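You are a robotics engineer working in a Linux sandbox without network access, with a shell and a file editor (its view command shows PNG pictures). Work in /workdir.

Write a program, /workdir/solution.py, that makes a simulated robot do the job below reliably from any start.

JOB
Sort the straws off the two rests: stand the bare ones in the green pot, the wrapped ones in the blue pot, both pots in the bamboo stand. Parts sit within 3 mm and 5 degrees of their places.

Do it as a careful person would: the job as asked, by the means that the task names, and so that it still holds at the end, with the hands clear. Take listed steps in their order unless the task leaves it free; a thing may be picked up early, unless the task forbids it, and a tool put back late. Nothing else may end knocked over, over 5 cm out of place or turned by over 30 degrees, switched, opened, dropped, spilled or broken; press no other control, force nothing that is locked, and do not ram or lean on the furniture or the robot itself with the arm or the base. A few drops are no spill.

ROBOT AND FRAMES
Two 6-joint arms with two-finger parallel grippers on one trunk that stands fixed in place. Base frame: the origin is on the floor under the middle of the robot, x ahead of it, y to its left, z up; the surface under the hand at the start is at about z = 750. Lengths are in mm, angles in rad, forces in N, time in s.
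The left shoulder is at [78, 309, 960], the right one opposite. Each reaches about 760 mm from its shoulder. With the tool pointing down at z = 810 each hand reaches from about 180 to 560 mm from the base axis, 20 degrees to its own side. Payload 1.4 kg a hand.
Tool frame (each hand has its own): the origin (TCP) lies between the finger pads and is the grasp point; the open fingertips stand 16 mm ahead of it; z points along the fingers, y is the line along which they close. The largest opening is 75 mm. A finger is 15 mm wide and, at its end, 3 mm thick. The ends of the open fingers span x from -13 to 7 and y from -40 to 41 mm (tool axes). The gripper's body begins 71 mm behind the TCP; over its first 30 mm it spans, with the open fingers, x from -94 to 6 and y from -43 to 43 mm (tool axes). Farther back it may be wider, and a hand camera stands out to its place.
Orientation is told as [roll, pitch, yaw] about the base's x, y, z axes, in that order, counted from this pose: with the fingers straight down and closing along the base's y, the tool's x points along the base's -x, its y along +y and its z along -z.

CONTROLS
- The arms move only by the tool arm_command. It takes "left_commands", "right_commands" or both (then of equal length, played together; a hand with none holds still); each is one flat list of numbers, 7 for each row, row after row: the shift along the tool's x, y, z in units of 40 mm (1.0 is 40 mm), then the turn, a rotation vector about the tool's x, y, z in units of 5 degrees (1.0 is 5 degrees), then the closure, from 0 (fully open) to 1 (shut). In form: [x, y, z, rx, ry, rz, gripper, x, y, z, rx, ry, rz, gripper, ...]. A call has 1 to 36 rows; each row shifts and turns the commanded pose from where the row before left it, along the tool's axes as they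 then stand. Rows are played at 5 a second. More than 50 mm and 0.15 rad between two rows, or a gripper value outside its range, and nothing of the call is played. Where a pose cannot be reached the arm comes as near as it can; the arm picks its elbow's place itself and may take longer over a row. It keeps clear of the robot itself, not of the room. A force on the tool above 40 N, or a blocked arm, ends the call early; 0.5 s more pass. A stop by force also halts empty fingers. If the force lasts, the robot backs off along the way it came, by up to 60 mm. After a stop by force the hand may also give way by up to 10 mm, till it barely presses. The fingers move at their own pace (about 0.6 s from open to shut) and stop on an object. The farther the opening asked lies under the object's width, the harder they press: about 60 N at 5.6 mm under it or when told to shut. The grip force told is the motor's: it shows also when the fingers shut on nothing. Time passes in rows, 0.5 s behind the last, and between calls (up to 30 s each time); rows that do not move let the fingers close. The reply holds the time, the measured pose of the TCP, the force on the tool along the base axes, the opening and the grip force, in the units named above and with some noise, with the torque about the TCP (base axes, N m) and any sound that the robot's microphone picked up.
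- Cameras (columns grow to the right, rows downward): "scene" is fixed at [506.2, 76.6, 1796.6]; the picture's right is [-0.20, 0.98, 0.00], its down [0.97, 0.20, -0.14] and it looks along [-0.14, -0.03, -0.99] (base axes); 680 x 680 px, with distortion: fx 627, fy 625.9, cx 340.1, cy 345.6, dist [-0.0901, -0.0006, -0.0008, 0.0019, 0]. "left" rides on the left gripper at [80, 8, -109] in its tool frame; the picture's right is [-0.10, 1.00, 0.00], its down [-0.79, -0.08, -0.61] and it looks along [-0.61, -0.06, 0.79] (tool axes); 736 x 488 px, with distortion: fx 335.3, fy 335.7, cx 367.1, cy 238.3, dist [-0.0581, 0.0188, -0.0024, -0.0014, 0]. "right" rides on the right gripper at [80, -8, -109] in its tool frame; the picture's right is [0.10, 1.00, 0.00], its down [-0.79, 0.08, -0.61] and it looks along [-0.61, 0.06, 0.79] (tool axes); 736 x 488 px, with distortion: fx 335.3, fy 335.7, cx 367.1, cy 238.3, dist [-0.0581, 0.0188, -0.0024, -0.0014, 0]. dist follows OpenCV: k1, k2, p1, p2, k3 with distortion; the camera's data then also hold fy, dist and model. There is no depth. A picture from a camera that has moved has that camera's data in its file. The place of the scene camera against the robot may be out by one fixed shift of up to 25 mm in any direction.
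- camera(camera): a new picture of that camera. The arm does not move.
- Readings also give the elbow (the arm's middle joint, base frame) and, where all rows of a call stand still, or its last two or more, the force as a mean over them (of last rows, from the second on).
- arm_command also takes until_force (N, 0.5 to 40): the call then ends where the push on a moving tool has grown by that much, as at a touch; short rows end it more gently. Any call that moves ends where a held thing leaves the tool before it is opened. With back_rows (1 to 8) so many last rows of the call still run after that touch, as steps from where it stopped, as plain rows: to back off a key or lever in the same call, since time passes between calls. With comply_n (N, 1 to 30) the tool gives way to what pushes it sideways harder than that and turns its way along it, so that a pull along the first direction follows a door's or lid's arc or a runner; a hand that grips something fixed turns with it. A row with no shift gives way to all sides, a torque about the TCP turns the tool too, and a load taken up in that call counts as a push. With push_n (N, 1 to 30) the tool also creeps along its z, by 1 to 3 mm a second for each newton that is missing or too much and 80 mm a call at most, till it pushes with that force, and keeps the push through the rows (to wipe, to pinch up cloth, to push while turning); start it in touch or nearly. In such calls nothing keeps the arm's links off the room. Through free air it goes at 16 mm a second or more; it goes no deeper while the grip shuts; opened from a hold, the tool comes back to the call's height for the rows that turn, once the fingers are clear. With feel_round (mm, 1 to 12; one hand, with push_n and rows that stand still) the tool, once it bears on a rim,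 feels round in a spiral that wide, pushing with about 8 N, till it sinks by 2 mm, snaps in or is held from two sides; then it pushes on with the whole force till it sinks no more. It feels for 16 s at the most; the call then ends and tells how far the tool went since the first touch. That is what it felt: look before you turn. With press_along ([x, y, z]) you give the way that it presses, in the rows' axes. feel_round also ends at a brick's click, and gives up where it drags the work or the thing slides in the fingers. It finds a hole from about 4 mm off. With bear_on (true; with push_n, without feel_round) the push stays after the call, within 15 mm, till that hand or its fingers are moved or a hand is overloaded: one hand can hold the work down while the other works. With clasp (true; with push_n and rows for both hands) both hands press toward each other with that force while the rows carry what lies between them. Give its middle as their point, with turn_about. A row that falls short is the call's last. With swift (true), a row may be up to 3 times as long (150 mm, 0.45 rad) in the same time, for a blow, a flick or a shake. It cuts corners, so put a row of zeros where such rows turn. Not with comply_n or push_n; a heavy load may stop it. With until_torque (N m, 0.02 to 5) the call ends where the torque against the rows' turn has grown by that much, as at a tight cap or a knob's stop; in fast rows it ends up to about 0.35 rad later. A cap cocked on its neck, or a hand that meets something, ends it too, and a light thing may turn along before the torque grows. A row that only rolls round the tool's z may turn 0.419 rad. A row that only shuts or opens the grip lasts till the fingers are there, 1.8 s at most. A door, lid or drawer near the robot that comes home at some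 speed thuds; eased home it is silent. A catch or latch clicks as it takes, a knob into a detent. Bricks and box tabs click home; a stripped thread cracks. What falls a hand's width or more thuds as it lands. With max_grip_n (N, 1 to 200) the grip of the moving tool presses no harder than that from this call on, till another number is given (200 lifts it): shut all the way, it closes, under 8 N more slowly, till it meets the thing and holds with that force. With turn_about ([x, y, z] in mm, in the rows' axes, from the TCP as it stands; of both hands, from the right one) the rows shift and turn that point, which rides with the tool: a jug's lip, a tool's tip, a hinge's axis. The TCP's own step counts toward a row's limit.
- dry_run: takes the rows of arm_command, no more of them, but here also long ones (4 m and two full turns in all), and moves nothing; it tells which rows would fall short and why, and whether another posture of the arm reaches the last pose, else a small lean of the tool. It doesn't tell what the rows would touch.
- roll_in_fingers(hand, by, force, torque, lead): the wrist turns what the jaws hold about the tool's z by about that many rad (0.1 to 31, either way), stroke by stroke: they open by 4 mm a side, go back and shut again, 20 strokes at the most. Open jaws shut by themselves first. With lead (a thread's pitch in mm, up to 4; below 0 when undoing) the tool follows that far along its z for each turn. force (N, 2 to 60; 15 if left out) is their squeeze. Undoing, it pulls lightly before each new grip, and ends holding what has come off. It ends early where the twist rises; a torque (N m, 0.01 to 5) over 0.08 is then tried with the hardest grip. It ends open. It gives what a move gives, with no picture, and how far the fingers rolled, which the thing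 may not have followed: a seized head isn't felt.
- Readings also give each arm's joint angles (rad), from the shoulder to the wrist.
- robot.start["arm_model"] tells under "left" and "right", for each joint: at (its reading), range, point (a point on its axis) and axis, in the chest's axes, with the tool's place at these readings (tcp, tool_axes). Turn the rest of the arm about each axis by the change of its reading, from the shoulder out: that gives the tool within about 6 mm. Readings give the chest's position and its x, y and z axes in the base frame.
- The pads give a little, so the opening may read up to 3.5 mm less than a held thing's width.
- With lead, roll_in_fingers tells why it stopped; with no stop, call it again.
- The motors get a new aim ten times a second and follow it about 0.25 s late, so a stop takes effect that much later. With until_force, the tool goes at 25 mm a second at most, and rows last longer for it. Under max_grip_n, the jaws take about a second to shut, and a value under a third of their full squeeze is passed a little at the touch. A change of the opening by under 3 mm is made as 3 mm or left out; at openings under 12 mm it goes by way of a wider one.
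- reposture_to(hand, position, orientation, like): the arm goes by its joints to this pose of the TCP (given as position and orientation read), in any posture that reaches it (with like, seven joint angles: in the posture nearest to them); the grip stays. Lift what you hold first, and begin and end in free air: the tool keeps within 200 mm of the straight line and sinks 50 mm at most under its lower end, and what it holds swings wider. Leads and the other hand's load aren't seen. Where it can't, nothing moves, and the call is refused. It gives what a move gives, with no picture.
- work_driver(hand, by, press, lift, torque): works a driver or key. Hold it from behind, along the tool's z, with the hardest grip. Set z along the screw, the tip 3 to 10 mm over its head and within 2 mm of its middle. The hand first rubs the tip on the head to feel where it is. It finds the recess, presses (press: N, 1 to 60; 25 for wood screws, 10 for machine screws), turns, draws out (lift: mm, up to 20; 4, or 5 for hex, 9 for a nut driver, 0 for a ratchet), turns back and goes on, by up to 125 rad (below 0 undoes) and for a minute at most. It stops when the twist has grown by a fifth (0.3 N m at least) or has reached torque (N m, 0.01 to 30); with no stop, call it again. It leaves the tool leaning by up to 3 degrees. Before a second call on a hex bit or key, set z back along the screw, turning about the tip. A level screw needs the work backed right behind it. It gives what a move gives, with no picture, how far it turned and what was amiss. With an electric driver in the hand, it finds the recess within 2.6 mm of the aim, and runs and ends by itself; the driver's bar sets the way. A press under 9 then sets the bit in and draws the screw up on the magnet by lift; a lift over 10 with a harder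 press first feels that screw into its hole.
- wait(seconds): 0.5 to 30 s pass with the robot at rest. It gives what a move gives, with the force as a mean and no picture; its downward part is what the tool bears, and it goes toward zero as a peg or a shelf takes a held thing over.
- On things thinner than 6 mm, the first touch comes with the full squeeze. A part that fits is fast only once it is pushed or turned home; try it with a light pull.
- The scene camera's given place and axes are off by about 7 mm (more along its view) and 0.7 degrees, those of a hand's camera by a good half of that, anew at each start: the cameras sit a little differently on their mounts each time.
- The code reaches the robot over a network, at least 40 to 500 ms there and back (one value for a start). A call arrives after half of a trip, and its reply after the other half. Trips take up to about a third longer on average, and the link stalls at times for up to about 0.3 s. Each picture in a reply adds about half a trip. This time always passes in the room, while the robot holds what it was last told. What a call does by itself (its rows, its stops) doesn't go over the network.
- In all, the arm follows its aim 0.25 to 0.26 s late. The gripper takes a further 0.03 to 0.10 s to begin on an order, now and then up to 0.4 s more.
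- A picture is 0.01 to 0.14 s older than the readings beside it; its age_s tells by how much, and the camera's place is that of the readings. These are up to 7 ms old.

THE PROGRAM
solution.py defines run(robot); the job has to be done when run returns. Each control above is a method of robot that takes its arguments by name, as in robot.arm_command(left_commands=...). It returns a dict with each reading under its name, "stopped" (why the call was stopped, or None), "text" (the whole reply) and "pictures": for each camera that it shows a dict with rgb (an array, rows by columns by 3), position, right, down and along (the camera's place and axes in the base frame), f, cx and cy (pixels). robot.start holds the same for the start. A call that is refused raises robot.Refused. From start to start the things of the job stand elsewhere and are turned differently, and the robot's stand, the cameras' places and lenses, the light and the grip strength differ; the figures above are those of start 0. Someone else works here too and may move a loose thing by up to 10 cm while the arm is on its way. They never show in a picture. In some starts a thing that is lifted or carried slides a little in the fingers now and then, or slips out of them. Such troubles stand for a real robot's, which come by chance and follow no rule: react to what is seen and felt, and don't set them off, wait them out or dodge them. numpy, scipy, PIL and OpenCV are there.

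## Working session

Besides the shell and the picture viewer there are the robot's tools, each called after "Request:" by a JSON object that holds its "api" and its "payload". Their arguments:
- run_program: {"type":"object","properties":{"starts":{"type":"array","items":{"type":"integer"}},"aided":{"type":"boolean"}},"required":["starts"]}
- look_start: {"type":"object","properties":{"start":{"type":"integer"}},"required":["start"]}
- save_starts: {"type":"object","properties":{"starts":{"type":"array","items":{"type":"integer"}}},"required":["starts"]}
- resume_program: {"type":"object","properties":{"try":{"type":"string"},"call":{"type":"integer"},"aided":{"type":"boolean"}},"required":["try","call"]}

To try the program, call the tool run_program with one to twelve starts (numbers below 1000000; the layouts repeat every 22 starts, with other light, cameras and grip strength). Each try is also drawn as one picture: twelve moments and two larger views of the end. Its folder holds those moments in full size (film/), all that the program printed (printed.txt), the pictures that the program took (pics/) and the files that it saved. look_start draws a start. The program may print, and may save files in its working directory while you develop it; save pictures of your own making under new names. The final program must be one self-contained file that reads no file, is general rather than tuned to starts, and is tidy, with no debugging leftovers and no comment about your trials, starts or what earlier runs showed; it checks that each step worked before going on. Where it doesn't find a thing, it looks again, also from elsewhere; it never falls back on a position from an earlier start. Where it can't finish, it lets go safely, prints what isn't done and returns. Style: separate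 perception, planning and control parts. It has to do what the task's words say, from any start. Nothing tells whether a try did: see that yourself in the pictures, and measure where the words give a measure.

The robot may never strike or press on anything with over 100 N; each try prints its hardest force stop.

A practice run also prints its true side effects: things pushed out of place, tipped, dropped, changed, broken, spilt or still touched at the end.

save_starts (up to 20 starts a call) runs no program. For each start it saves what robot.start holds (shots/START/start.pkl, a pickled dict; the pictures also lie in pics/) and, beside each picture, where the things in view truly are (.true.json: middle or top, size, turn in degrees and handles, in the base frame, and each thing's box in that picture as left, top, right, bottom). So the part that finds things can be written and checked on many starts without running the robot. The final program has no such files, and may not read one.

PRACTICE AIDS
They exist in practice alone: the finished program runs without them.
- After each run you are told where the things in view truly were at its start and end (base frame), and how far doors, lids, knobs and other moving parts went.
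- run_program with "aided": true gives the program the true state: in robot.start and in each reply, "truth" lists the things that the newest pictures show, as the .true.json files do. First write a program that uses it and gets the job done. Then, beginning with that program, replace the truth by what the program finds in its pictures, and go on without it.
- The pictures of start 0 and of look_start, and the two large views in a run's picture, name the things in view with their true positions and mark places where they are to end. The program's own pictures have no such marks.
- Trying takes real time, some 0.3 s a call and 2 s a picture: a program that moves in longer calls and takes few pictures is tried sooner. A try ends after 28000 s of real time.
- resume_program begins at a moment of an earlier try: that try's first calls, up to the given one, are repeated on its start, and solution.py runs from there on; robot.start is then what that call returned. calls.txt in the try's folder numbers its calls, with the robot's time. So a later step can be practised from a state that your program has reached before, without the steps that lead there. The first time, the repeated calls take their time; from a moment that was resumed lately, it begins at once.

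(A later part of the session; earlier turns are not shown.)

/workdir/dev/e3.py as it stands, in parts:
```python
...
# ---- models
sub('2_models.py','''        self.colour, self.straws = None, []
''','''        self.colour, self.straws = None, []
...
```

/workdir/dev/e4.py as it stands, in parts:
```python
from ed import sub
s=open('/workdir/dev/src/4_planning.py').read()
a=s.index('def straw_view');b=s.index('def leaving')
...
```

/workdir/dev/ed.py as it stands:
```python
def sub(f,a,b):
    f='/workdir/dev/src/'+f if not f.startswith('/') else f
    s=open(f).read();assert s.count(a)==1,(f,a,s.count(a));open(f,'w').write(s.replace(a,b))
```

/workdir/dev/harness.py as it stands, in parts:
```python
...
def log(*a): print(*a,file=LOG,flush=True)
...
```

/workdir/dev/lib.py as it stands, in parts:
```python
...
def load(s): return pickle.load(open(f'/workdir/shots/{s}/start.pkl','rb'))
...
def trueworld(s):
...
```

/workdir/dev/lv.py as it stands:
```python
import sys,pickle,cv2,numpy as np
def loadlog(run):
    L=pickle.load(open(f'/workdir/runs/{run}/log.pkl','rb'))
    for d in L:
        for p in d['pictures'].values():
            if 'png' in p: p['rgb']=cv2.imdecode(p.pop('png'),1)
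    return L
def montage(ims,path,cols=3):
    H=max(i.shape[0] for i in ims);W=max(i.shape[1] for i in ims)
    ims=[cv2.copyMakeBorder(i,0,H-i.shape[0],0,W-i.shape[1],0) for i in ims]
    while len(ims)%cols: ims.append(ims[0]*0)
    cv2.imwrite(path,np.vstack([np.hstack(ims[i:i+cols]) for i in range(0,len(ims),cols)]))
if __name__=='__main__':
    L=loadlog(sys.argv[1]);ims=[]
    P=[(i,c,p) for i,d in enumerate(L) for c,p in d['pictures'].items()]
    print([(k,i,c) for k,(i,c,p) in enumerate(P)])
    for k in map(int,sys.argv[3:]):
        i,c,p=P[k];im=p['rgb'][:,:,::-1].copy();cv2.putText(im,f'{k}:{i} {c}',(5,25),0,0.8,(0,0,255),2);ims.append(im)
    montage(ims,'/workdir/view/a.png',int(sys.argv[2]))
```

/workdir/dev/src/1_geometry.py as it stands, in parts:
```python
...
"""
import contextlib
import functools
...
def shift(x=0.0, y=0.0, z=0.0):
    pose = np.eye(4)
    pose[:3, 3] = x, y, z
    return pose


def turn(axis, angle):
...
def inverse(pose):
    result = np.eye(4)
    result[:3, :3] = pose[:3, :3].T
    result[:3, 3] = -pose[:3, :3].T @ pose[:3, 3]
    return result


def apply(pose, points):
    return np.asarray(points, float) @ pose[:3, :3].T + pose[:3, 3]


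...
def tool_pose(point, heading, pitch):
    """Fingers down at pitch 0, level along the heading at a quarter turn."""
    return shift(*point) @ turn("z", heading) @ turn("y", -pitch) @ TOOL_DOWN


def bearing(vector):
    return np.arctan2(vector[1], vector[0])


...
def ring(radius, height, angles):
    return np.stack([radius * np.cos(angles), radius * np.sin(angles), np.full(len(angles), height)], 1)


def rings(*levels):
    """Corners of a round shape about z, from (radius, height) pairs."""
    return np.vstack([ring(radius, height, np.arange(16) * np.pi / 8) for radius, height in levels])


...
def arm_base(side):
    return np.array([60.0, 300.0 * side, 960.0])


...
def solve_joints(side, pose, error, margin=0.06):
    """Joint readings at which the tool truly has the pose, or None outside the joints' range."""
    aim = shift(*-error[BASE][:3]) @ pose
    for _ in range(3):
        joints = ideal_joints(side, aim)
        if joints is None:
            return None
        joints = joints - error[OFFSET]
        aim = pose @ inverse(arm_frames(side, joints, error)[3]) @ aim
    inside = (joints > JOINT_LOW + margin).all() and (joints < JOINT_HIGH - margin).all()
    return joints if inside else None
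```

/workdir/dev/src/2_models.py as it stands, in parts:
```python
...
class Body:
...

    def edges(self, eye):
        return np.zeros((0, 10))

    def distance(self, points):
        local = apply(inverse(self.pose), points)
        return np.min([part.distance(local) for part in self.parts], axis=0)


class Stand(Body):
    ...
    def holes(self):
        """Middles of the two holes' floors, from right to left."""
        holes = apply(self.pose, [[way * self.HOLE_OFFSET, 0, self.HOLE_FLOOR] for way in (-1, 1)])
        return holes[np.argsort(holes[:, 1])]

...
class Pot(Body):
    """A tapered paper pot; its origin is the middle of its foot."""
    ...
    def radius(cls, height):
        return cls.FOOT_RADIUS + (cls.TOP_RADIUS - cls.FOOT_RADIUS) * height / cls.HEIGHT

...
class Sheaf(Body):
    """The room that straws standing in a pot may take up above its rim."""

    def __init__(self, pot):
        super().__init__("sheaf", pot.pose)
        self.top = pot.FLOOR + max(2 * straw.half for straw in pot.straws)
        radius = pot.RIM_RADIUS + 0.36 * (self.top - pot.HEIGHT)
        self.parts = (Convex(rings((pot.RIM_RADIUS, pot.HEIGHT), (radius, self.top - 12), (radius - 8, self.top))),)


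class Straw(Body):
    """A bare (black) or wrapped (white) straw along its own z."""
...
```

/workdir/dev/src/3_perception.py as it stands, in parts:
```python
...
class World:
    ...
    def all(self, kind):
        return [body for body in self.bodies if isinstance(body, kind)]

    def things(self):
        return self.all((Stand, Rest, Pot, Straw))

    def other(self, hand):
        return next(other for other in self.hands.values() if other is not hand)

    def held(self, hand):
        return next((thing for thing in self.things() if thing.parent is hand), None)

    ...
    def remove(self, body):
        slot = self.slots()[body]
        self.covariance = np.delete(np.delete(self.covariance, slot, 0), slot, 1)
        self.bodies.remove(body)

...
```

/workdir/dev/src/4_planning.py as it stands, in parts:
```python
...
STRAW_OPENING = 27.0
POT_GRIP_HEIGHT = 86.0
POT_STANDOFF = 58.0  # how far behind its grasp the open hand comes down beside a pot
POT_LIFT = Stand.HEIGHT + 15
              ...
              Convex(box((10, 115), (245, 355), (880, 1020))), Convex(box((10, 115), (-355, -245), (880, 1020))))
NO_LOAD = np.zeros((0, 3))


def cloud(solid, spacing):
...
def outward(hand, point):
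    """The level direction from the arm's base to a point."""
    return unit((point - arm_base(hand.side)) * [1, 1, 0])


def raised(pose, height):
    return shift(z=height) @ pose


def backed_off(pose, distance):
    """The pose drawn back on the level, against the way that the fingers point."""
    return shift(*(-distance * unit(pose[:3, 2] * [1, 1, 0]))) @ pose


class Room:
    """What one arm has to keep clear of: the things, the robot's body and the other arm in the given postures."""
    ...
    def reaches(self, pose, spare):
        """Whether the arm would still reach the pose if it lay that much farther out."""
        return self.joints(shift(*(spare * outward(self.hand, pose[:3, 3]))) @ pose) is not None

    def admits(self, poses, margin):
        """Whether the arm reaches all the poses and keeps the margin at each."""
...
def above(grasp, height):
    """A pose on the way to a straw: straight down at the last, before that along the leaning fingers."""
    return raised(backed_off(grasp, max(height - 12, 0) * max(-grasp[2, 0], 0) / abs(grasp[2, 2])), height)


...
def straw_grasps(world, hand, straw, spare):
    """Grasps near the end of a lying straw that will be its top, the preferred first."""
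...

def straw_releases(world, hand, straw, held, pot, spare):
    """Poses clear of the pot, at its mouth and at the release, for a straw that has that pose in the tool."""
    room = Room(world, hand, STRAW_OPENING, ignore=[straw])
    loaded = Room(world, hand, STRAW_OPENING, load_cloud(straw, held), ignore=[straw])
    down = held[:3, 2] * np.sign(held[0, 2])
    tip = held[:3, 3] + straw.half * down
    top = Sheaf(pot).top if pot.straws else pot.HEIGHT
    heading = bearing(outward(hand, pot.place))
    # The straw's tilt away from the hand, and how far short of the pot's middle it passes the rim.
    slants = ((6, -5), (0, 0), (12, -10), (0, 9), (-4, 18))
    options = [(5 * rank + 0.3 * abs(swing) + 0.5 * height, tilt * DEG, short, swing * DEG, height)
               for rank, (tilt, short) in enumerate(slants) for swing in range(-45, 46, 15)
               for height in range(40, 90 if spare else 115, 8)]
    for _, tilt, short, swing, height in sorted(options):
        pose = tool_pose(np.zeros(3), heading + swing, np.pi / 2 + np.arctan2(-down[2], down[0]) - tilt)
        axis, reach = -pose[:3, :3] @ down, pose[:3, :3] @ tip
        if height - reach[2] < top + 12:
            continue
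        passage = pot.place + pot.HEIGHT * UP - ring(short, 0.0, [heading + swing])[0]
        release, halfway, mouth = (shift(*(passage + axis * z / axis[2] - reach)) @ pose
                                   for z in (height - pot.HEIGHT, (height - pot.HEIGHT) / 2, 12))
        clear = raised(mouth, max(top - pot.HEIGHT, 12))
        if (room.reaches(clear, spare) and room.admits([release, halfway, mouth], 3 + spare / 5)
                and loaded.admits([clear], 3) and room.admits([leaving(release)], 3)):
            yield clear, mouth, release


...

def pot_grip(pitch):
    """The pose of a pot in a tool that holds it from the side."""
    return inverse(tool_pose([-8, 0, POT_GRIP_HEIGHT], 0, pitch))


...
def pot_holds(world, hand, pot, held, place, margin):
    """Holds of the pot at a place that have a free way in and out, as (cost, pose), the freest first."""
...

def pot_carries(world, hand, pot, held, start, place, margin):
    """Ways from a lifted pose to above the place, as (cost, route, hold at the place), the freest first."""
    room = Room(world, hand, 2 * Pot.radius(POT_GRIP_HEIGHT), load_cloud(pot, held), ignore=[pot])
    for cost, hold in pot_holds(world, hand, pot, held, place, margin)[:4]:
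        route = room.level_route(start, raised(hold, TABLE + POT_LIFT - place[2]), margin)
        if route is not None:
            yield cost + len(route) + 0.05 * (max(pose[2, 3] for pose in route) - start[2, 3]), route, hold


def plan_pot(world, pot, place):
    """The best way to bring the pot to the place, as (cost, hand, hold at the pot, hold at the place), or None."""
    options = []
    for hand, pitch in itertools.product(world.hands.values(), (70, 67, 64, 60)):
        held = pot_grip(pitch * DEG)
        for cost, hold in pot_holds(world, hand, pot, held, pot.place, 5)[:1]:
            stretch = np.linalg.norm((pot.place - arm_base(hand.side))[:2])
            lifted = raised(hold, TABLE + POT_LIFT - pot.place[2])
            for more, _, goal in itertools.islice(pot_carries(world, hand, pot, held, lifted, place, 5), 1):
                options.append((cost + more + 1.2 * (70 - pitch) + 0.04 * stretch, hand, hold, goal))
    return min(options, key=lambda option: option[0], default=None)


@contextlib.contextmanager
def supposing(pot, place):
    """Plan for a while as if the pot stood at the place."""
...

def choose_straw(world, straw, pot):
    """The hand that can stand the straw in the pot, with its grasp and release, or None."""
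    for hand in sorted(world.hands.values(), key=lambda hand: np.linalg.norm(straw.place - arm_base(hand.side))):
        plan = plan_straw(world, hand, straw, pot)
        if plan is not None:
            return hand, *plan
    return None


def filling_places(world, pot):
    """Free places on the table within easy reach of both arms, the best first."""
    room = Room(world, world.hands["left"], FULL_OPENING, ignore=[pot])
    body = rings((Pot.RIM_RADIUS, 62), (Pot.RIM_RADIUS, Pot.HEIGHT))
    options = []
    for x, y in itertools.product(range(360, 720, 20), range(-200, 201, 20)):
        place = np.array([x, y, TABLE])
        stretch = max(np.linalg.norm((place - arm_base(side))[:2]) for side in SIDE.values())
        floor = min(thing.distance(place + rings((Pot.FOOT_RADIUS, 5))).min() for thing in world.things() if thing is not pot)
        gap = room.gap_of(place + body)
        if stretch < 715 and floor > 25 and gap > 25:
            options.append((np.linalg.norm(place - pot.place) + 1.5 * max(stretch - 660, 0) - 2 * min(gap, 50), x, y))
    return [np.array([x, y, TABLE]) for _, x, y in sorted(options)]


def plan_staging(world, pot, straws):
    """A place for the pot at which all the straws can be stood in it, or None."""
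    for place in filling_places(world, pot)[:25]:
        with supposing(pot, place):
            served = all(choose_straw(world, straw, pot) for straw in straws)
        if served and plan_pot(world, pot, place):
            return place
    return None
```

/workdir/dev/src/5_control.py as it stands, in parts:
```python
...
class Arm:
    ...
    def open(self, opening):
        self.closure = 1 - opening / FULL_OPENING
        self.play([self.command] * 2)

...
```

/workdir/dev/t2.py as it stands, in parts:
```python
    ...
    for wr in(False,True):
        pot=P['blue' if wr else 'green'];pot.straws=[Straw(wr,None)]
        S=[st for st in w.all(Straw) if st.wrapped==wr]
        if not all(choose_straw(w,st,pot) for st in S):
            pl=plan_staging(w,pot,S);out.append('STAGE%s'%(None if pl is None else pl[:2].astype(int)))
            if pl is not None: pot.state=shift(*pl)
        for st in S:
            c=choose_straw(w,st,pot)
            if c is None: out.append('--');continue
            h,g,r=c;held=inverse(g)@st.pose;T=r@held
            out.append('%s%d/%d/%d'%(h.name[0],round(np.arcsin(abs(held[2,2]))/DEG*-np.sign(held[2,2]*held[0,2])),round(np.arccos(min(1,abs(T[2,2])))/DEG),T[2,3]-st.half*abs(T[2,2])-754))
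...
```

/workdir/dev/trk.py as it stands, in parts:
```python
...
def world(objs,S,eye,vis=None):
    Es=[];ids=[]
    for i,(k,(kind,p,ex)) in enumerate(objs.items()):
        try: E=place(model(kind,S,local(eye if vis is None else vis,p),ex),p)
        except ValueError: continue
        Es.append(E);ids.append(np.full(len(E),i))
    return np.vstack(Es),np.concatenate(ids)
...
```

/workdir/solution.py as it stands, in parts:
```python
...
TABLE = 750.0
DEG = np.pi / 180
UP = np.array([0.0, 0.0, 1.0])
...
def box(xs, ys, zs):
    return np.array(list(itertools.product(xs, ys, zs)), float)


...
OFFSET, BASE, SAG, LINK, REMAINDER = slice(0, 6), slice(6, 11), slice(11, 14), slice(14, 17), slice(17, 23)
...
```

```bash
cd /workdir/dev && cat > e5.py <<'E'
from ed import sub
sub('2_models.py','''    """The room that straws standing in a pot may take up above its rim."""

    def __init__(self, pot):
        super().__init__("sheaf", pot.pose)
        self.top = pot.FLOOR + max(2 * straw.half for straw in pot.straws)
''','''    """The room that straws standing in a pot may take up above its rim."""

    def __init__(self, pot, *newcomers):
        super().__init__("sheaf", pot.pose)
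        self.top = pot.FLOOR + max(2 * straw.half for straw in [*pot.straws, *newcomers])
''')
s=open('/workdir/dev/src/4_planning.py').read()
a=s.index('def straw_releases');b=s.index('def pot_grip')
s=s[:a]+'''class Insertion:
    """The way of a held straw into a pot: from clear above it, through the mouth, down to the release."""

    def __init__(self, straw, held, sheaf, slant, heading, drop):
        tilt, short = slant
        down = held[:3, 2] * np.sign(held[0, 2])
        pose = tool_pose(np.zeros(3), heading, np.pi / 2 + np.arctan2(-down[2], down[0]) - tilt * DEG)
        axis, foot = -pose[:3, :3] @ down, apply(pose, held[:3, 3] + straw.half * down)
        passage = sheaf.place + Pot.HEIGHT * UP - ring(short, 0.0, [heading])[0]
        self.descent = [shift(*(passage + axis * z / axis[2] - foot)) @ pose
                        for z in np.linspace(12, Pot.FLOOR + drop - Pot.HEIGHT, 6)]
        self.mouth, self.release, self.drop = self.descent[0], self.descent[-1], drop
        self.clear = raised(self.mouth, sheaf.top - Pot.HEIGHT)
        self.away = raised(backed_off(self.release, 45), 35)


def plan_insertion(world, hand, straw, held, pot, spare):
    """The way into the pot that lets a straw with that pose in the tool fall the least, or None."""
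    room, sheaf = Room(world, hand, STRAW_OPENING, ignore=[straw, pot]), Sheaf(pot, straw)
    heading, margin = bearing(outward(hand, pot.place)), 3 + spare / 5

    def spares_pot(way):
        return all(min(pot.distance(points).min(), sheaf.distance(points).min()) >= margin
                   for points in (apply(pose, room.points) for pose in way.descent[::-1]))

    options = []
    for rank, slant in enumerate(SLANTS):
        drop = next((drop for drop in range(38, int(112 - spare), 6)
                     if spares_pot(Insertion(straw, held, sheaf, slant, heading, drop))), None)
        if drop is not None:
            options += [(5 * rank + 0.3 * abs(swing) + 0.5 * drop, slant, heading + swing * DEG, drop)
                        for swing in range(-45, 46, 15)]
    for _, *choice in sorted(options):
        way = Insertion(straw, held, sheaf, *choice)
        if room.reaches(way.clear, spare) and room.admits([way.release, way.mouth, way.clear, way.away], margin + 4):
            return way
    return None


def plan_straw(world, straw, pot, hands, spare=10.0):
    """A hand, its grasp and the insertion by which the straw can be stood in the pot, or None."""
    for hand in sorted(hands, key=lambda hand: np.linalg.norm(straw.place - arm_base(hand.side))):
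        for grasp in straw_grasps(world, hand, straw, spare / 2):
            way = plan_insertion(world, hand, straw, inverse(grasp) @ straw.pose, pot, spare)
            if way is not None:
                return hand, grasp, way
    return None


'''+s[b:]
a=s.index('def choose_straw');b=s.index('def filling_places')
s=s[:a]+s[b:]
a=s.index('def plan_staging')
s=s[:a]+'''def shortfall(world, pot, straws, limit=np.inf):
    """How badly the pot stands for the straws: by how much they would fall too far, or much more if out of reach."""
    total = 0
    for straw in straws:
        plan = plan_straw(world, straw, pot, world.hands.values())
        total += UNSERVED if plan is None else max(plan[2].drop - EASY_DROP, 0)
        if total >= limit:
            break
    return total


def plan_staging(world, pot, straws):
    """A pot and a place for it that make the filling of this pot possible or much gentler, or None."""
    best, limit = None, shortfall(world, pot, straws) - 30
    for moved in sorted(world.all(Pot), key=lambda other: other is not pot):
        for place in filling_places(world, moved)[:16]:
            if limit <= 0 or (limit < UNSERVED - 30 and (best or moved is not pot)):
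                return best
            with supposing(moved, place):
                value = shortfall(world, pot, straws, limit)
            if value < limit and plan_pot(world, moved, place):
                best, limit = (moved, place), value - 30
    return best


'''
s=s.replace('''POT_GRIP_HEIGHT = 86.0
''','''# Ways to lead a straw into a pot: its tilt away from the hand (degrees), and how far short of the middle it passes the rim.
SLANTS = ((6, -5), (0, 0), (12, -10), (0, 9), (-4, 18))
EASY_DROP, UNSERVED = 70, 1000
POT_GRIP_HEIGHT = 86.0
''')
open('/workdir/dev/src/4_planning.py','w').write(s)
sub('/workdir/dev/t2.py','''        pot=P['blue' if wr else 'green'];pot.straws=[Straw(wr,None)]''','''        pot=P['blue' if wr else 'green']''')
sub('/workdir/dev/t2.py','''        if not all(choose_straw(w,st,pot) for st in S):
            pl=plan_staging(w,pot,S);out.append('STAGE%s'%(None if pl is None else pl[:2].astype(int)))
            if pl is not None: pot.state=shift(*pl)
''','''        for _ in range(3):
            pl=plan_staging(w,pot,S)
            if pl is None: break
            out.append('STAGE %s%s'%(pl[0].name,pl[1][:2].astype(int)));pl[0].state=shift(*pl[1])
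''')
sub('/workdir/dev/t2.py','c=choose_straw(w,st,pot)','c=plan_straw(w,st,pot,w.hands.values())')
sub('/workdir/dev/t2.py','h,g,r=c;','h,g,r=c;r=r.release;pot.straws.append(st);')
E
python e5.py
(timeout 570 python t2.py 5 6 7 18 3 > /tmp/a.txt 2>&1 & timeout 570 python t2.py 10 11 13 17 20 > /tmp/b.txt 2>&1; wait); cat /tmp/a.txt /tmp/b.txt
```

```text
5 l25/0/56 l25/0/56 l25/0/56 l25/0/56 r15/6/44 r15/6/44 r15/6/44 l20/0/98 l20/0/98 r15/4/50 r15/4/50 r15/4/50 |g:r0@70 b:l1@67 |b:l1@67 g:r0@70 15+6s
6 STAGE green[ 600 -160] l10/0/44 l10/0/44 l15/0/50 l20/0/56 r10/6/38 r15/6/86 r15/6/92 -- -- r10/4/44 r15/0/56 -- |g:r-1@64 b:-- |b:-- g:r-0@70 93+5s
7 r5/6/38 r5/6/38 r5/6/38 l0/6/38 l0/6/38 l0/6/38 l10/12/98 r10/6/44 r5/6/44 r10/6/44 l0/6/37 -- |g:r-2@70 b:l-1@67 |b:l-0@67 g:r-2@70 3+7s
18 STAGE green[640  20] r5/6/38 r10/6/38 r10/6/38 l10/6/38 l15/6/44 l15/6/44 l15/6/86 r10/6/44 r10/6/44 r10/6/44 l10/6/49 l15/0/62 |g:l-1@70 b:l3@67 |b:r-1@64 g:r2@70 14+9s
3 r0/6/38 r0/6/38 r0/6/38 l5/0/38 l10/6/38 l10/6/38 l15/6/44 r0/4/38 r0/4/38 r5/0/44 l5/0/44 l15/0/56 |g:r-4@70 b:l2@70 |b:l2@70 g:r-4@70 2+8s
10 STAGE green[640 -80] l20/0/56 l25/0/56 l25/0/56 l20/0/92 r20/0/92 r20/0/92 r20/0/92 l20/0/62 l25/4/62 r20/0/98 r20/0/98 r20/0/98 |g:r-0@70 b:l2@70 |b:l4@67 g:r-0@70 54+7s
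11 l15/4/43 l15/4/44 l20/4/50 l20/4/50 r20/0/92 r20/0/92 r25/0/56 l15/0/62 l20/0/62 -- r20/0/98 r20/0/98 |g:r4@64 b:l-2@70 |b:l-2@70 g:r4@64 50+7s
13 STAGE green[600 -80] l20/0/56 l20/0/56 l20/0/56 l20/0/56 r15/6/86 r15/6/86 r15/6/86 l20/0/62 l20/0/62 r20/0/98 r20/0/98 r20/0/98 |g:r-2@70 b:l3@67 |b:l5@67 g:r-2@70 50+6s
17 r5/6/38 r10/6/38 r15/6/44 l20/0/56 l25/0/56 l20/0/92 l25/0/98 r5/6/43 r5/6/44 r20/0/62 l25/0/91 -- |g:r0@67 b:l5@64 |b:l6@64 g:r0@67 37+7s
20 r5/6/38 r10/6/38 r10/6/38 l10/4/44 l15/4/44 l15/4/44 l20/4/44 r5/6/44 r10/6/44 r15/0/56 l10/0/50 l20/0/56 |g:r-3@70 b:l4@67 |b:l4@67 g:r-3@70 1+6s
```

```bash
cd /workdir/dev && cat > e6.py <<'E'
from ed import sub
s=open('/workdir/dev/src/4_planning.py').read()
a=s.index('class Insertion');b=s.index('        passage = sheaf.place')
s=s[:a]+'''def footward(held):
    """For a straw with that pose in the tool: the way to its foot, and the tool's pitch at which it lies level."""
    down = held[:3, 2] * np.sign(held[0, 2])
    return down, np.arctan2(-down[2], down[0])


class Insertion:
    """The way of a held straw into a pot: from clear above it, through the mouth, down to the release."""

    def __init__(self, straw, held, sheaf, slant, heading, drop):
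        (tilt, short), (down, lean) = slant, footward(held)
        pose = tool_pose(np.zeros(3), heading, np.pi / 2 + lean - tilt * DEG)
        axis, foot = -pose[:3, :3] @ down, apply(pose, held[:3, 3] + straw.half * down)
'''+s[b:]
a=s.index('def plan_straw');b=s.index('def pot_grip')
s=s[:a]+'''def nearest_first(hands, point):
    return sorted(hands, key=lambda hand: stretch(hand, point))


def plan_straw(world, straw, pot, hands, spare=10.0):
    """A hand, its grasp and the insertion by which the straw can be stood in the pot, or None."""
    for hand in nearest_first(hands, straw.place):
        for grasp in straw_grasps(world, hand, straw, spare / 2):
            way = plan_insertion(world, hand, straw, inverse(grasp) @ straw.pose, pot, spare)
            if way is not None:
                return hand, grasp, way
    return None


@contextlib.contextmanager
def supposing(thing, pose):
    """Plan for a while as if the thing had that pose."""
    state, parent = thing.state, thing.parent
    thing.state, thing.parent = pose, None
    try:
        yield
    finally:
        thing.state, thing.parent = state, parent


def berths(world, hand, straw):
    """Free notches for the straw, as (rest, pose), with the straw drawn toward the arm; the nearest first."""
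    options = []
    for rest in world.all(Rest):
        taken = [other.state[0, 3] for other in world.all(Straw) if other.parent is rest and other is not straw]
        drawn = np.sign(apply(inverse(rest.pose), arm_base(hand.side))[1]) * (straw.half - rest.RIB_OFFSET - 6)
        options += [(rest, rest.pose @ rest.notch_pose(notch, drawn))
                    for notch in rest.NOTCHES if all(abs(notch - other) > 10 for other in taken)]
    return sorted(options, key=lambda option: stretch(hand, option[1][:3, 3]))


def laying(room, held, target):
    """The tool's pose at which a straw with that pose in the tool lies at the target, or None."""
    for way in (1, -1):
        pose = tool_pose(np.zeros(3), bearing(way * target[:3, 2]), footward(held)[1])
        pose = shift(*(target[:3, 3] - apply(pose, held[:3, 3]))) @ pose
        if room.admits([pose, above(pose, 12), above(pose, 30), above(pose, 60)], 3):
            return pose
    return None


def plan_relay(world, straw, pot, drop):
    """A hand, its grasp and a berth from which the straw would fall clearly less than that in the pot, or None."""
    best = None
    for hand in nearest_first(world.hands.values(), straw.place):
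        room = Room(world, hand, STRAW_OPENING, ignore=[straw])
        grasps = list(itertools.islice(straw_grasps(world, hand, straw, 5), 40))
        for rest, pose in berths(world, hand, straw)[:6] if grasps else []:
            with supposing(straw, pose):
                plan = plan_straw(world, straw, pot, [hand])
            if plan is not None and plan[2].drop < drop - 15:
                for grasp in grasps:
                    if laying(room, inverse(grasp) @ straw.pose, pose) is not None:
                        best, drop = (hand, grasp, (rest, pose)), plan[2].drop
                        break
            if drop <= EASY_DROP:
                return best
    return best


'''+s[b:]
a=s.index('@contextlib.contextmanager\ndef supposing(pot')
s=s[:a]+'''def filling_places(world, pot):
    """Free places on the table within easy reach of both arms, the best first."""
    others = [thing for thing in world.things() if thing is not pot and not isinstance(thing.parent, Hand)]
    foot, body = rings((Pot.FOOT_RADIUS, 5), (Pot.radius(25), 25)), rings((Pot.RIM_RADIUS, Pot.HEIGHT - 2))
    options = []
    for x, y in itertools.product(range(int(world.all(Stand)[0].place[0]), 720, 15), range(-240, 241, 15)):
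        place = np.array([x, y, TABLE])
        farthest = max(stretch(hand, place) for hand in world.hands.values())
        if farthest < EASY_STRETCH - 20:
            gap = min(thing.distance(place + body).min() - 25 if isinstance(thing, Pot)
                      else thing.distance(place + foot).min() for thing in others)
            if gap > 25:
                options.append((0.6 * np.linalg.norm(place - pot.place) + max(farthest - 670, 0) - 3 * min(gap, 70), x, y))
    return [np.array([x, y, TABLE]) for _, x, y in sorted(options)]


def plan_staging(world, pots):
    """The first of the pots that can be brought within easy reach of both arms, with its place and plan, or None."""
    for pot in pots:
        for place in filling_places(world, pot)[:24:3]:
            plan = plan_pot(world, pot, place)
            if plan is not None:
                return pot, place, plan
    return None


def plan_seating(world, places):
    """Of the pots that have yet to go to these places, the one to move first, with its place and plan, or None."""
    options = []
    for pot, place in places.items():
        plan = plan_pot(world, pot, place)
        if plan is not None:
            with supposing(pot, shift(*place)):
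                later = [plan_pot(world, other, places[other]) for other in places if other is not pot]
            options.append((plan[0] + sum(1000 if after is None else after[0] for after in later), (pot, place, plan)))
    return min(options, key=lambda option: option[0], default=(0, None))[1]


'''
s=s.replace('EASY_DROP, UNSERVED = 70, 1000\n','EASY_DROP = 70  # how far a straw may fall in its pot before a gentler way is sought\nEASY_STRETCH = 728  # how far from an arm\'s base a pot can be filled with ease\n')
s=s.replace('''def raised(pose, height):''','''def stretch(hand, point):
    return np.linalg.norm((point - arm_base(hand.side))[:2])


def raised(pose, height):''')
s=s.replace('''            stretch = np.linalg.norm((pot.place - arm_base(hand.side))[:2])
''','').replace('0.04 * stretch,','0.04 * stretch(hand, pot.place),')
open('/workdir/dev/src/4_planning.py','w').write(s)
sub('2_models.py','''    def edges(self, eye):
        x, y, z = self.HALF_X, self.HALF_Y, self.PLATE''','''    def notch_pose(self, notch, drawn=0.0):
        """The pose in the rest of a straw that lies in that notch, shifted along itself."""
        return shift(notch, drawn, self.STRAW_HEIGHT) @ turn("x", np.pi / 2)

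    def edges(self, eye):
        x, y, z = self.HALF_X, self.HALF_Y, self.PLATE''')
E
python e6.py; cat > t2.py <<'E'
from lib import *
for s in map(int,sys.argv[1:]):
    t0=time.time();w=trueworld(s);P={p.name:p for p in w.all(Pot)};out=[];HH=list(w.hands.values())
    for _ in range(3):
        far=sorted([p for p in P.values() if max(stretch(h,p.place) for h in HH)>EASY_STRETCH],key=lambda p:-p.place[0])
        if not far: break
        pl=plan_staging(w,far)
        if pl is None: out.append('NOSTAGE');break
        out.append('STAGE %s%s%s%.0f'%(pl[0].name,pl[1][:2].astype(int),pl[2][1].name[0],pl[2][0]));pl[0].state=shift(*pl[1])
    for wr in(False,True):
        pot=P['blue' if wr else 'green']
        S=[st for st in w.all(Straw) if st.wrapped==wr]
        def drop(st):
            c=plan_straw(w,st,pot,HH);return 999 if c is None else c[2].drop
        for st in sorted(S,key=drop):
            d=drop(st);tag=''
            if d>EASY_DROP:
                r=plan_relay(w,st,pot,d)
                if r: st.parent=r[2][0];st.state=inverse(st.parent.pose)@r[2][1];tag='R'
            c=plan_straw(w,st,pot,HH)
            if c is None: out.append('--');continue
            h,g,r=c;pot.straws.append(st);held=inverse(g)@st.pose
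            out.append('%s%s%d/%d'%(tag,h.name[0],round(footward(held)[1]/DEG),r.drop))
            w.remove(st)
    t1=time.time();H=dict(zip((P['green'],P['blue']),w.all(Stand)[0].holes()))
    while H:
        p=plan_seating(w,H)
        if p is None: out.append('NOSEAT');break
        out.append('%s:%s%.0f@%.0f'%(p[0].name[0],p[2][1].name[0],p[2][0],np.arccos(-p[2][2][2,2])/DEG));p[0].state=shift(*H.pop(p[0]))
    print(s,' '.join(out),'%.0f+%.0fs'%(t1-t0,time.time()-t1),flush=True)
E
(timeout 570 python t2.py 5 6 7 18 3 > /tmp/a.txt 2>&1 & timeout 570 python t2.py 10 11 13 17 20 > /tmp/b.txt 2>&1; wait); cat /tmp/a.txt /tmp/b.txt
```

```text
5 STAGE blue[630  75]l4 r15/44 r15/44 r15/44 l25/56 l25/56 l25/56 Rl15/56 r15/56 r15/56 r15/56 Rl15/62 Rl15/62 g:r0@70 b:l-2@67 7+10s
6 STAGE blue[660 -30]r5 NOSTAGE r10/38 Rr5/44 Rr5/44 -- -- -- Rr5/44 l10/50 l15/62 r15/62 Rr10/50 Rr10/50 g:r-5@70 b:l0@67 32+10s
7 r5/38 r5/38 r5/38 l0/38 l0/38 l0/38 Rl0/44 l0/38 Rl0/44 r10/44 r5/44 r10/44 g:r-2@70 b:l-4@70 4+9s
18 STAGE green[655  15]r18 r5/38 r10/38 r10/38 l10/38 l15/44 l15/44 l20/50 r10/44 r10/44 r10/44 l10/50 l15/62 b:r-1@64 g:r2@70 8+12s
3 r0/38 r0/38 r0/38 l5/38 l10/38 l10/38 l15/44 r0/38 r0/38 r5/44 l5/44 l15/56 g:r-4@70 b:l2@70 1+8s
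10 STAGE blue[675  45]l5 l20/56 l25/56 l25/56 Rr15/68 Rr15/68 Rl15/56 Rr15/68 l20/62 Rl15/62 Rr20/62 Rr20/62 Rr20/62 g:r1@70 b:l-1@70 13+9s
11 STAGE green[ 630 -105]r5 l15/44 l15/44 l20/56 l20/56 Rr15/68 Rr15/62 Rr15/62 l15/62 l20/62 Rr20/62 Rr20/62 -- g:r-2@70 b:l-2@70 10+10s
13 STAGE green[ 615 -120]r3 l20/56 l20/56 l20/56 l20/56 Rr15/56 Rr15/56 Rr15/56 l20/62 l20/62 Rr15/62 Rr15/62 Rr15/62 g:r-3@67 b:l3@67 11+8s
17 STAGE green[ 565 -195]r-1 r5/38 r10/38 r15/44 l20/56 l25/56 Rl10/50 Rl10/50 r0/38 r5/44 r20/62 Rl10/56 Rl10/56 g:r-5@70 b:l1@70 6+10s
20 STAGE green[670  45]r15 r5/38 l10/38 r10/44 r10/44 l15/44 l15/44 Rl0/44 r5/44 r10/44 l10/50 r15/56 Rl0/44 g:l-1@70 b:l4@67 10+10s
```

```bash
cd /workdir/dev && cat > e7.py <<'E'
from ed import sub
s=open('/workdir/dev/src/4_planning.py').read()
a=s.index('def filling_places');b=s.index('def plan_seating')
s=s[:a]+'''def filling_places(world, pot):
    """Other free places on the table within easy reach of both arms and out of the hands' way, the best first."""
    stand = world.all(Stand)[0]
    places = box(np.arange(stand.place[0], 730, 12), np.arange(-240, 241, 12), (TABLE,))
    farthest = np.max([stretch(hand, places) for hand in world.hands.values()], axis=0)
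    gaps = [thing.distance(places + 3 * UP) - Pot.RIM_RADIUS for thing in world.all((Stand, Rest))]
    gaps += [np.linalg.norm((places - other.place)[:, :2], axis=1) - 108 for other in world.all(Pot) if other is not pot]
    gaps += [straw.distance(places + 22 * UP) - 95 for straw in world.all(Straw) if not isinstance(straw.parent, Hand)]
    gap, way = np.min(gaps, axis=0), np.linalg.norm(places - pot.place, axis=1)
    costs = 0.5 * way + np.maximum(farthest - 680, 0) - 3 * np.minimum(gap, 50)
    return [places[index] for index in np.argsort(costs)
            if farthest[index] < EASY_STRETCH - 12 and gap[index] > 12 and way[index] > 25]


def plan_staging(world, pots):
    """The first of the pots that can go to a filling place and leave one for the other, with place and plan, or None."""
    for pot in pots:
        places = []
        for place in filling_places(world, pot):
            with supposing(pot, shift(*place)):
                if all(filling_places(world, other) for other in pots if other is not pot):
                    places.append(place)
        for place in places[:24:3]:
            plan = plan_pot(world, pot, place)
            if plan is not None:
                return pot, place, plan
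    return None


'''+s[b:]
s=s.replace('''    return np.linalg.norm((point - arm_base(hand.side))[:2])''','''    """The level distance from the arm's base."""
    return np.linalg.norm((point - arm_base(hand.side) - hand.state[BASE][:3])[..., :2], axis=-1)''')
open('/workdir/dev/src/4_planning.py','w').write(s)
E
python e7.py
(timeout 570 python t2.py 5 6 18 17 > /tmp/a.txt 2>&1 & timeout 570 python t2.py 10 11 13 20 > /tmp/b.txt 2>&1; wait); cat /tmp/a.txt /tmp/b.txt
```

```text
5 STAGE blue[639  48]l5 r15/44 r15/44 r15/44 l25/56 l25/56 l25/56 l25/56 r15/56 r15/56 r15/56 Rl15/62 Rl15/62 g:r0@70 b:l-2@70 4+8s
6 STAGE blue[639 -96]r5 NOSTAGE r10/38 Rr5/44 Rr5/44 -- -- -- Rr5/44 l10/50 l15/62 r15/62 Rr10/50 Rr10/50 b:r1@64 g:r-5@70 35+9s
18 NOSTAGE r5/38 r10/38 r10/38 -- -- -- -- r10/44 r10/44 r10/44 l10/50 l15/62 b:r-1@64 g:r1@70 31+8s
17 STAGE green[ 553 -168]r-1 r5/38 r10/38 r15/44 l20/56 Rl10/50 Rl10/50 Rl10/50 r0/38 r5/44 r20/62 Rl10/56 Rl10/56 g:r-1@64 b:l1@70 7+8s
10 NOSTAGE l20/56 l25/56 l25/56 Rl15/56 Rr15/68 Rr15/68 Rr15/68 l20/62 l25/62 r30/68 r30/68 r30/68 g:r1@70 b:l2@70 9+7s
11 STAGE green[663 -72]r5 l15/50 l15/50 l20/56 l20/56 Rr20/62 Rr20/62 Rr20/62 l15/62 l20/62 Rr20/62 Rr20/62 Rr20/62 g:r-1@70 b:l-2@70 9+9s
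13 STAGE green[ 627 -120]r3 l20/56 l20/56 l20/56 l20/56 Rr15/56 Rr15/56 Rr15/56 l20/62 l20/62 Rr15/62 Rr15/62 Rr15/62 g:r-2@67 b:l3@67 11+8s
20 STAGE green[ 553 -216]r-0 r5/38 r10/38 r10/38 l10/44 l15/50 l15/50 l20/56 r5/44 r10/44 l10/50 r15/56 l20/56 g:r-4@70 b:l4@67 4+8s
```

```bash
cd /workdir/dev && cat > e8.py <<'E'
from ed import sub
s=open('/workdir/dev/src/4_planning.py').read()
a=s.index('def plan_pot(');b=s.index('def filling_places')
s=s[:a]+'''def plan_pot(world, pot, places):
    """The best way to bring the pot to the first of the places that it can go to, or None."""
    picks = []
    for hand, pitch in itertools.product(world.hands.values(), (70, 67, 64, 60)):
        held = pot_grip(pitch * DEG)
        picks += [(cost + 1.2 * (70 - pitch) + 0.04 * stretch(hand, pot.place), hand, held, hold)
                  for cost, hold in pot_holds(world, hand, pot, held, pot.place, 5)[:1]]
    for place in places:
        options = []
        for cost, hand, held, hold in sorted(picks, key=lambda pick: pick[0])[:5]:
            carry = plan_carry(world, hand, pot, held, raised(hold, TABLE + POT_LIFT - pot.place[2]), place, 5)
            if carry is not None:
                options.append(PotMove(cost + carry[0], pot, place, hand, hold, carry[2]))
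        if options:
            return min(options, key=lambda move: move.cost)
    return None


'''+s[b:]
s=s.replace('''def pot_carries(world, hand, pot, held, start, place, margin):
    """Ways from a lifted pose to above the place, as (cost, route, hold at the place), the freest first."""''','''def plan_carry(world, hand, pot, held, start, place, margin):
    """The way of a lifted pot to above the place, as (cost, route, hold at the place), or None."""''')
s=s.replace('''            yield cost + len(route) + 0.05 * (max(pose[2, 3] for pose in route) - start[2, 3]), route, hold
''','''            return cost + len(route) + 0.05 * (max(pose[2, 3] for pose in route) - start[2, 3]), route, hold
    return None
''').replace('place, margin)[:4]:','place, margin)[:3]:')
s=s.replace('''NO_LOAD = np.zeros((0, 3))
''','''NO_LOAD = np.zeros((0, 3))
PotMove = collections.namedtuple("PotMove", "cost pot place hand hold goal")
''').replace('EASY_STRETCH = 728','EASY_STRETCH = 750')
a=s.index('    return [places[index] for')
s=s[:a]+'''    free = (farthest < EASY_STRETCH - 20) & (gap > 12) & (way > 25)
    return sorted(zip(costs[free], places[free]), key=lambda option: option[0])


def plan_staging(world, pots):
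    """A move of one of the pots to a filling place that leaves a good one for the other, or None."""
    for pot in pots:
        options, places = [], []
        for cost, place in filling_places(world, pot):
            with supposing(pot, shift(*place)):
                others = [filling_places(world, other) for other in pots if other is not pot]
            if all(others):
                options.append((cost + sum(later[0][0] for later in others), place))
        for _, place in sorted(options, key=lambda option: option[0]):
            if all(np.linalg.norm(place - other) > 30 for other in places):
                places.append(place)
        move = plan_pot(world, pot, places[:20])
        if move is not None:
            return move
    return None


def plan_seating(world, places):
    """The move of that pot to its place which best leaves a way for the other, or None."""
    options = []
    for pot, place in places.items():
        move = plan_pot(world, pot, [place])
        if move is not None:
            with supposing(pot, shift(*place)):
                later = [plan_pot(world, other, [places[other]]) for other in places if other is not pot]
            options.append((move.cost + sum(1000 if after is None else after.cost for after in later), move))
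    return min(options, key=lambda option: option[0], default=(0, None))[1]


'''
s=s.replace('out of the hands\' way, the best first."""','out of the hands\' way, with their costs."""')
open('/workdir/dev/src/4_planning.py','w').write(s)
sub('1_geometry.py','import contextlib','import collections\nimport contextlib')
sub('/workdir/dev/t2.py',"(pl[0].name,pl[1][:2].astype(int),pl[2][1].name[0],pl[2][0]));pl[0].state=shift(*pl[1])","(pl.pot.name,pl.place[:2].astype(int),pl.hand.name[0],pl.cost));pl.pot.state=shift(*pl.place)")
sub('/workdir/dev/t2.py',"(p[0].name[0],p[2][1].name[0],p[2][0],np.arccos(-p[2][2][2,2])/DEG));p[0].state=shift(*H.pop(p[0]))","(p.pot.name[0],p.hand.name[0],p.cost,np.arccos(-p.hold[2,2])/DEG));p.pot.state=shift(*H.pop(p.pot))")
E
python e8.py
(timeout 570 python t2.py 5 6 18 17 0 1 2 4 8 9  > /tmp/a.txt 2>&1 & timeout 570 python t2.py 10 11 13 20 12 14 15 16 19 21 > /tmp/b.txt 2>&1; wait); cat /tmp/a.txt /tmp/b.txt
```

```text
5 r15/44 r15/44 r15/44 l25/56 l25/56 l25/56 l25/56 r15/50 r15/50 r15/50 Rl15/62 Rl15/62 g:r0@70 b:l1@67 5+7s
6 STAGE blue[723   0]r5 STAGE green[ 639 -144]r-0 r10/38 l10/44 l10/44 l15/50 l20/56 Rr5/44 Rr5/44 l10/44 r10/44 l15/56 r15/56 Rr0/44 g:r1@64 b:l2@67 7+6s
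18 NOSTAGE r5/38 r10/38 r10/38 -- -- -- -- r10/44 r10/44 r10/44 l10/50 l15/62 b:r-1@64 g:r1@70 28+8s
17 r5/38 r10/38 r15/44 l20/56 l25/56 Rl10/50 Rl10/50 r5/44 r5/44 r20/62 Rl10/56 Rl10/56 g:r0@67 b:l1@70 5+7s
0 r5/38 r5/38 r5/38 l0/38 l0/38 l0/38 l0/38 l0/38 l0/38 r5/44 r5/44 r10/50 g:r-3@70 b:l-1@70 1+9s
1 l0/38 l0/38 l0/38 l5/38 r5/38 r10/38 r15/44 l0/38 l5/38 r5/44 r10/50 r20/62 g:r0@70 b:l-1@70 1+8s
2 r10/38 r5/38 r5/38 l0/38 l0/38 l0/38 l0/38 l0/38 l0/38 r10/44 r5/44 r15/56 g:r-3@70 b:l-0@70 1+8s
4 r0/38 r0/38 r5/38 l0/38 l0/38 l0/38 l5/38 r0/38 r0/38 r5/38 l0/38 l5/38 g:r-4@70 b:l-1@67 1+7s
8 r10/38 r10/38 r10/38 l10/44 l10/44 l10/44 l15/44 l10/44 l10/50 r10/50 r10/50 r15/56 g:r-2@70 b:l-2@70 2+9s
9 l5/38 l5/38 l5/38 l5/38 r10/38 r5/38 r5/38 l5/44 l5/44 r5/44 r15/50 r5/50 g:r-2@70 b:l-2@70 1+8s
10 l20/56 l25/56 l25/56 Rl15/56 Rr15/68 Rr15/68 Rr15/68 l20/62 l25/62 r30/68 r30/68 r30/68 g:r1@70 b:l2@70 9+7s
11 STAGE green[675 -72]r5 l15/50 l15/50 l20/56 l20/56 Rr20/62 Rr20/62 Rr20/62 l15/62 l20/62 Rr20/62 Rr20/62 Rr20/62 g:r-1@70 b:l-2@70 8+7s
13 STAGE green[ 627 -120]r3 l20/56 l20/56 l20/56 l20/56 Rr15/56 Rr15/56 Rr15/56 l20/62 l20/62 Rr15/62 Rr15/62 Rr15/62 g:r-2@67 b:l3@67 10+8s
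20 STAGE green[ 553 -216]r-0 r5/38 r10/38 r10/38 l10/44 l15/50 l15/50 l20/56 r5/44 r10/44 l10/50 r15/56 l20/56 g:r-4@70 b:l4@67 3+8s
12 r5/38 r5/38 r5/38 l0/38 l0/38 l0/38 l0/38 r5/38 r5/38 l0/38 l0/38 r10/44 g:r-2@70 b:l-5@70 2+8s
14 r10/38 r5/38 r5/38 l5/38 l5/38 l5/38 l10/44 l5/38 r10/44 r5/44 r5/44 l10/44 g:r-4@70 b:l-0@70 1+9s
15 r5/38 r5/38 r5/38 l10/38 l10/38 l10/38 l15/44 r5/44 r5/44 r5/44 l10/44 l10/50 g:r1@70 b:l1@67 1+9s
16 l5/38 l5/38 l5/38 l10/38 r5/38 r5/38 r5/38 l5/38 r5/38 r5/38 l5/44 r20/62 g:r0@67 b:l-1@70 1+8s
19 r0/38 r0/38 r0/38 l0/38 l0/38 l0/38 l0/38 r0/38 r0/38 r0/38 l0/38 l0/38 g:r-5@70 b:l-6@70 1+8s
21 l5/38 l5/38 l5/38 r10/38 l10/44 r15/44 r15/44 l5/44 l5/44 r10/50 r10/56 r15/62 g:r-2@70 b:l1@70 2+8s
```

```bash
cd /workdir/dev && python - <<'E'
from ed import sub
sub('/workdir/dev/t2.py',"pl=plan_staging(w,far)","pl=plan_staging(w,far) or plan_staging(w,[p for p in P.values() if p not in far]+far)")
sub('4_planning.py','places[:20]','places[:12]')
E
python t2.py 18; cat lv.py >/dev/null; python - <<'E'
import pickle
L=pickle.load(open('/workdir/runs/007_start3/log.pkl','rb'))
print(L[36]['text']); print(L[36].keys()); print(L[42]['truth'] if not isinstance(L[42]['truth'],dict) else list(L[42]['truth'].keys()))
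E
```

```text
18 STAGE blue[601 -36]r-1 STAGE green[ 565 -168]r3 r5/38 r10/38 r10/38 l10/38 l15/44 l15/44 l20/56 r10/44 r10/44 r10/44 l10/50 l15/62 g:r-3@70 b:l-1@70 8+8s
clock: 71.8
left_position: [522.1, 117.3, 782.5]
left_orientation: [0.016, -0.187, 0.075]
left_force: [0.1, -0.2, 1.0]
left_moment: [-0.01, 0.05, -0.05]
left_grip_width: 27.4
left_finger_force: 0.0
left_joint angles: [0.37, 1.072, 0.0, 0.976, 0.93, 1.667, 0.438]
left_elbow: [294.9, 209.0, 1085.9]
right_position: [229.8, -540.4, 999.1]
right_orientation: [-0.004, -0.182, -0.958]
right_force: [-1.2, 1.2, -0.5]
right_moment: [-0.04, 0.0, -0.02]
right_grip_width: 74.9
right_finger_force: 0.0
right_joint angles: [-0.953, 0.087, 0.0, 1.642, 1.23, 1.576, 0.005]
right_elbow: [85.2, -334.8, 1223.1]
left joints allow a turn about the tool's z of: [2.618, -1.571]
chest position: [0.0, -0.0, 960.1]
chest axes: [[1.0, 0.0, 0.0], [0.0, 1.0, 0.0], [0.0, 0.0, 1.0]]
dict_keys(['stopped', 'text', 'clock', 'left_position', 'left_orientation', 'left_force', 'left_moment', 'left_grip_width', 'left_finger_force', 'left_joint angles', 'left_elbow', 'right_position', 'right_orientation', 'right_force', 'right_moment', 'right_grip_width', 'right_finger_force', 'right_joint angles', 'right_elbow', "left joints allow a turn about the tool's z of", 'chest position', 'chest axes', 'truth', 'pictures', 'call', 'args'])
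[{'name': 'green paper pot', 'centre': [563.0, -171.0, 824.0], 'size': [82.0, 82.0, 148.0], 'yaw': -171.0, 'tilt': 0, 'foot_top_z': [750.0, 898.0]}, {'name': 'bare straw', 'centre': [481.0, 180.0, 771.0], 'size': [7.0, 7.0, 200.0], 'yaw': -87.0, 'tilt': 90, 'foot_top_z': [768.0, 775.0]}, {'name': 'bare straw', 'centre': [469.0, 272.0, 771.0], 'size': [7.0, 7.0, 200.0], 'yaw': -87.0, 'tilt': 90, 'foot_top_z': [768.0, 775.0]}, {'name': 'bare straw', 'centre': [424.0, -327.0, 771.0], 'size': [7.0, 7.0, 200.0], 'yaw': -89.0, 'tilt': 90, 'foot_top_z': [768.0, 775.0]}, {'name': 'bare straw', 'centre': [426.0, -420.0, 771.0], 'size': [7.0, 7.0, 200.0], 'yaw': -89.0, 'tilt': 90, 'foot_top_z': [768.0, 775.0]}, {'name': 'bare straw', 'centre': [579.0, -181.0, 1020.0], 'size': [7.0, 7.0, 200.0], 'yaw': -131.0, 'tilt': 173, 'foot_top_z': [920.0, 1119.0]}, {'name': 'bare straw', 'centre': [435.0, -358.0, 771.0], 'size': [7.0, 7.0, 200.0], 'yaw': -89.0, 'tilt': 90, 'foot_top_z': [768.0, 775.0]}, {'name': 'bare straw', 'centre': [465.0, 210.0, 771.0], 'size': [7.0, 7.0, 200.0], 'yaw': -87.0, 'tilt': 90, 'foot_top_z': [768.0, 775.0]}, {'name': 'blue paper pot', 'centre': [695.0, -21.0, 824.0], 'size': [82.0, 82.0, 148.0], 'yaw': 58.0, 'tilt': 0, 'foot_top_z': [750.0, 898.0]}, {'name': 'sleeved straw', 'centre': [476.0, 242.0, 772.0], 'size': [8.0, 8.0, 220.0], 'yaw': -87.0, 'tilt': 90, 'foot_top_z': [768.0, 776.0]}, {'name': 'sleeved straw', 'centre': [441.0, -451.0, 772.0], 'size': [8.0, 8.0, 220.0], 'yaw': -89.0, 'tilt': 90, 'foot_top_z': [768.0, 776.0]}, {'name': 'sleeved straw', 'centre': [475.0, 148.0, 772.0], 'size': [8.0, 8.0, 220.0], 'yaw': -87.0, 'tilt': 90, 'foot_top_z': [768.0, 776.0]}, {'name': 'sleeved straw', 'centre': [438.0, -296.0, 772.0], 'size': [8.0, 8.0, 220.0], 'yaw':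 -89.0, 'tilt': 90, 'foot_top_z': [768.0, 776.0]}, {'name': 'sleeved straw', 'centre': [435.0, -389.0, 772.0], 'size': [8.0, 8.0, 220.0], 'yaw': -89.0, 'tilt': 90, 'foot_top_z': [768.0, 776.0]}, {'name': 'bamboo stand', 'centre': [445.0, -80.0, 765.0], 'size': [250.0, 104.0, 30.0], 'yaw': -90.0, 'tilt': 0, 'foot_top_z': [750.0, 780.0]}, {'name': 'straw rest', 'centre': [432.0, -374.0, 761.0], 'size': [190.0, 170.0, 22.0], 'yaw': -89.0, 'tilt': 0, 'foot_top_z': [750.0, 772.0]}]
```

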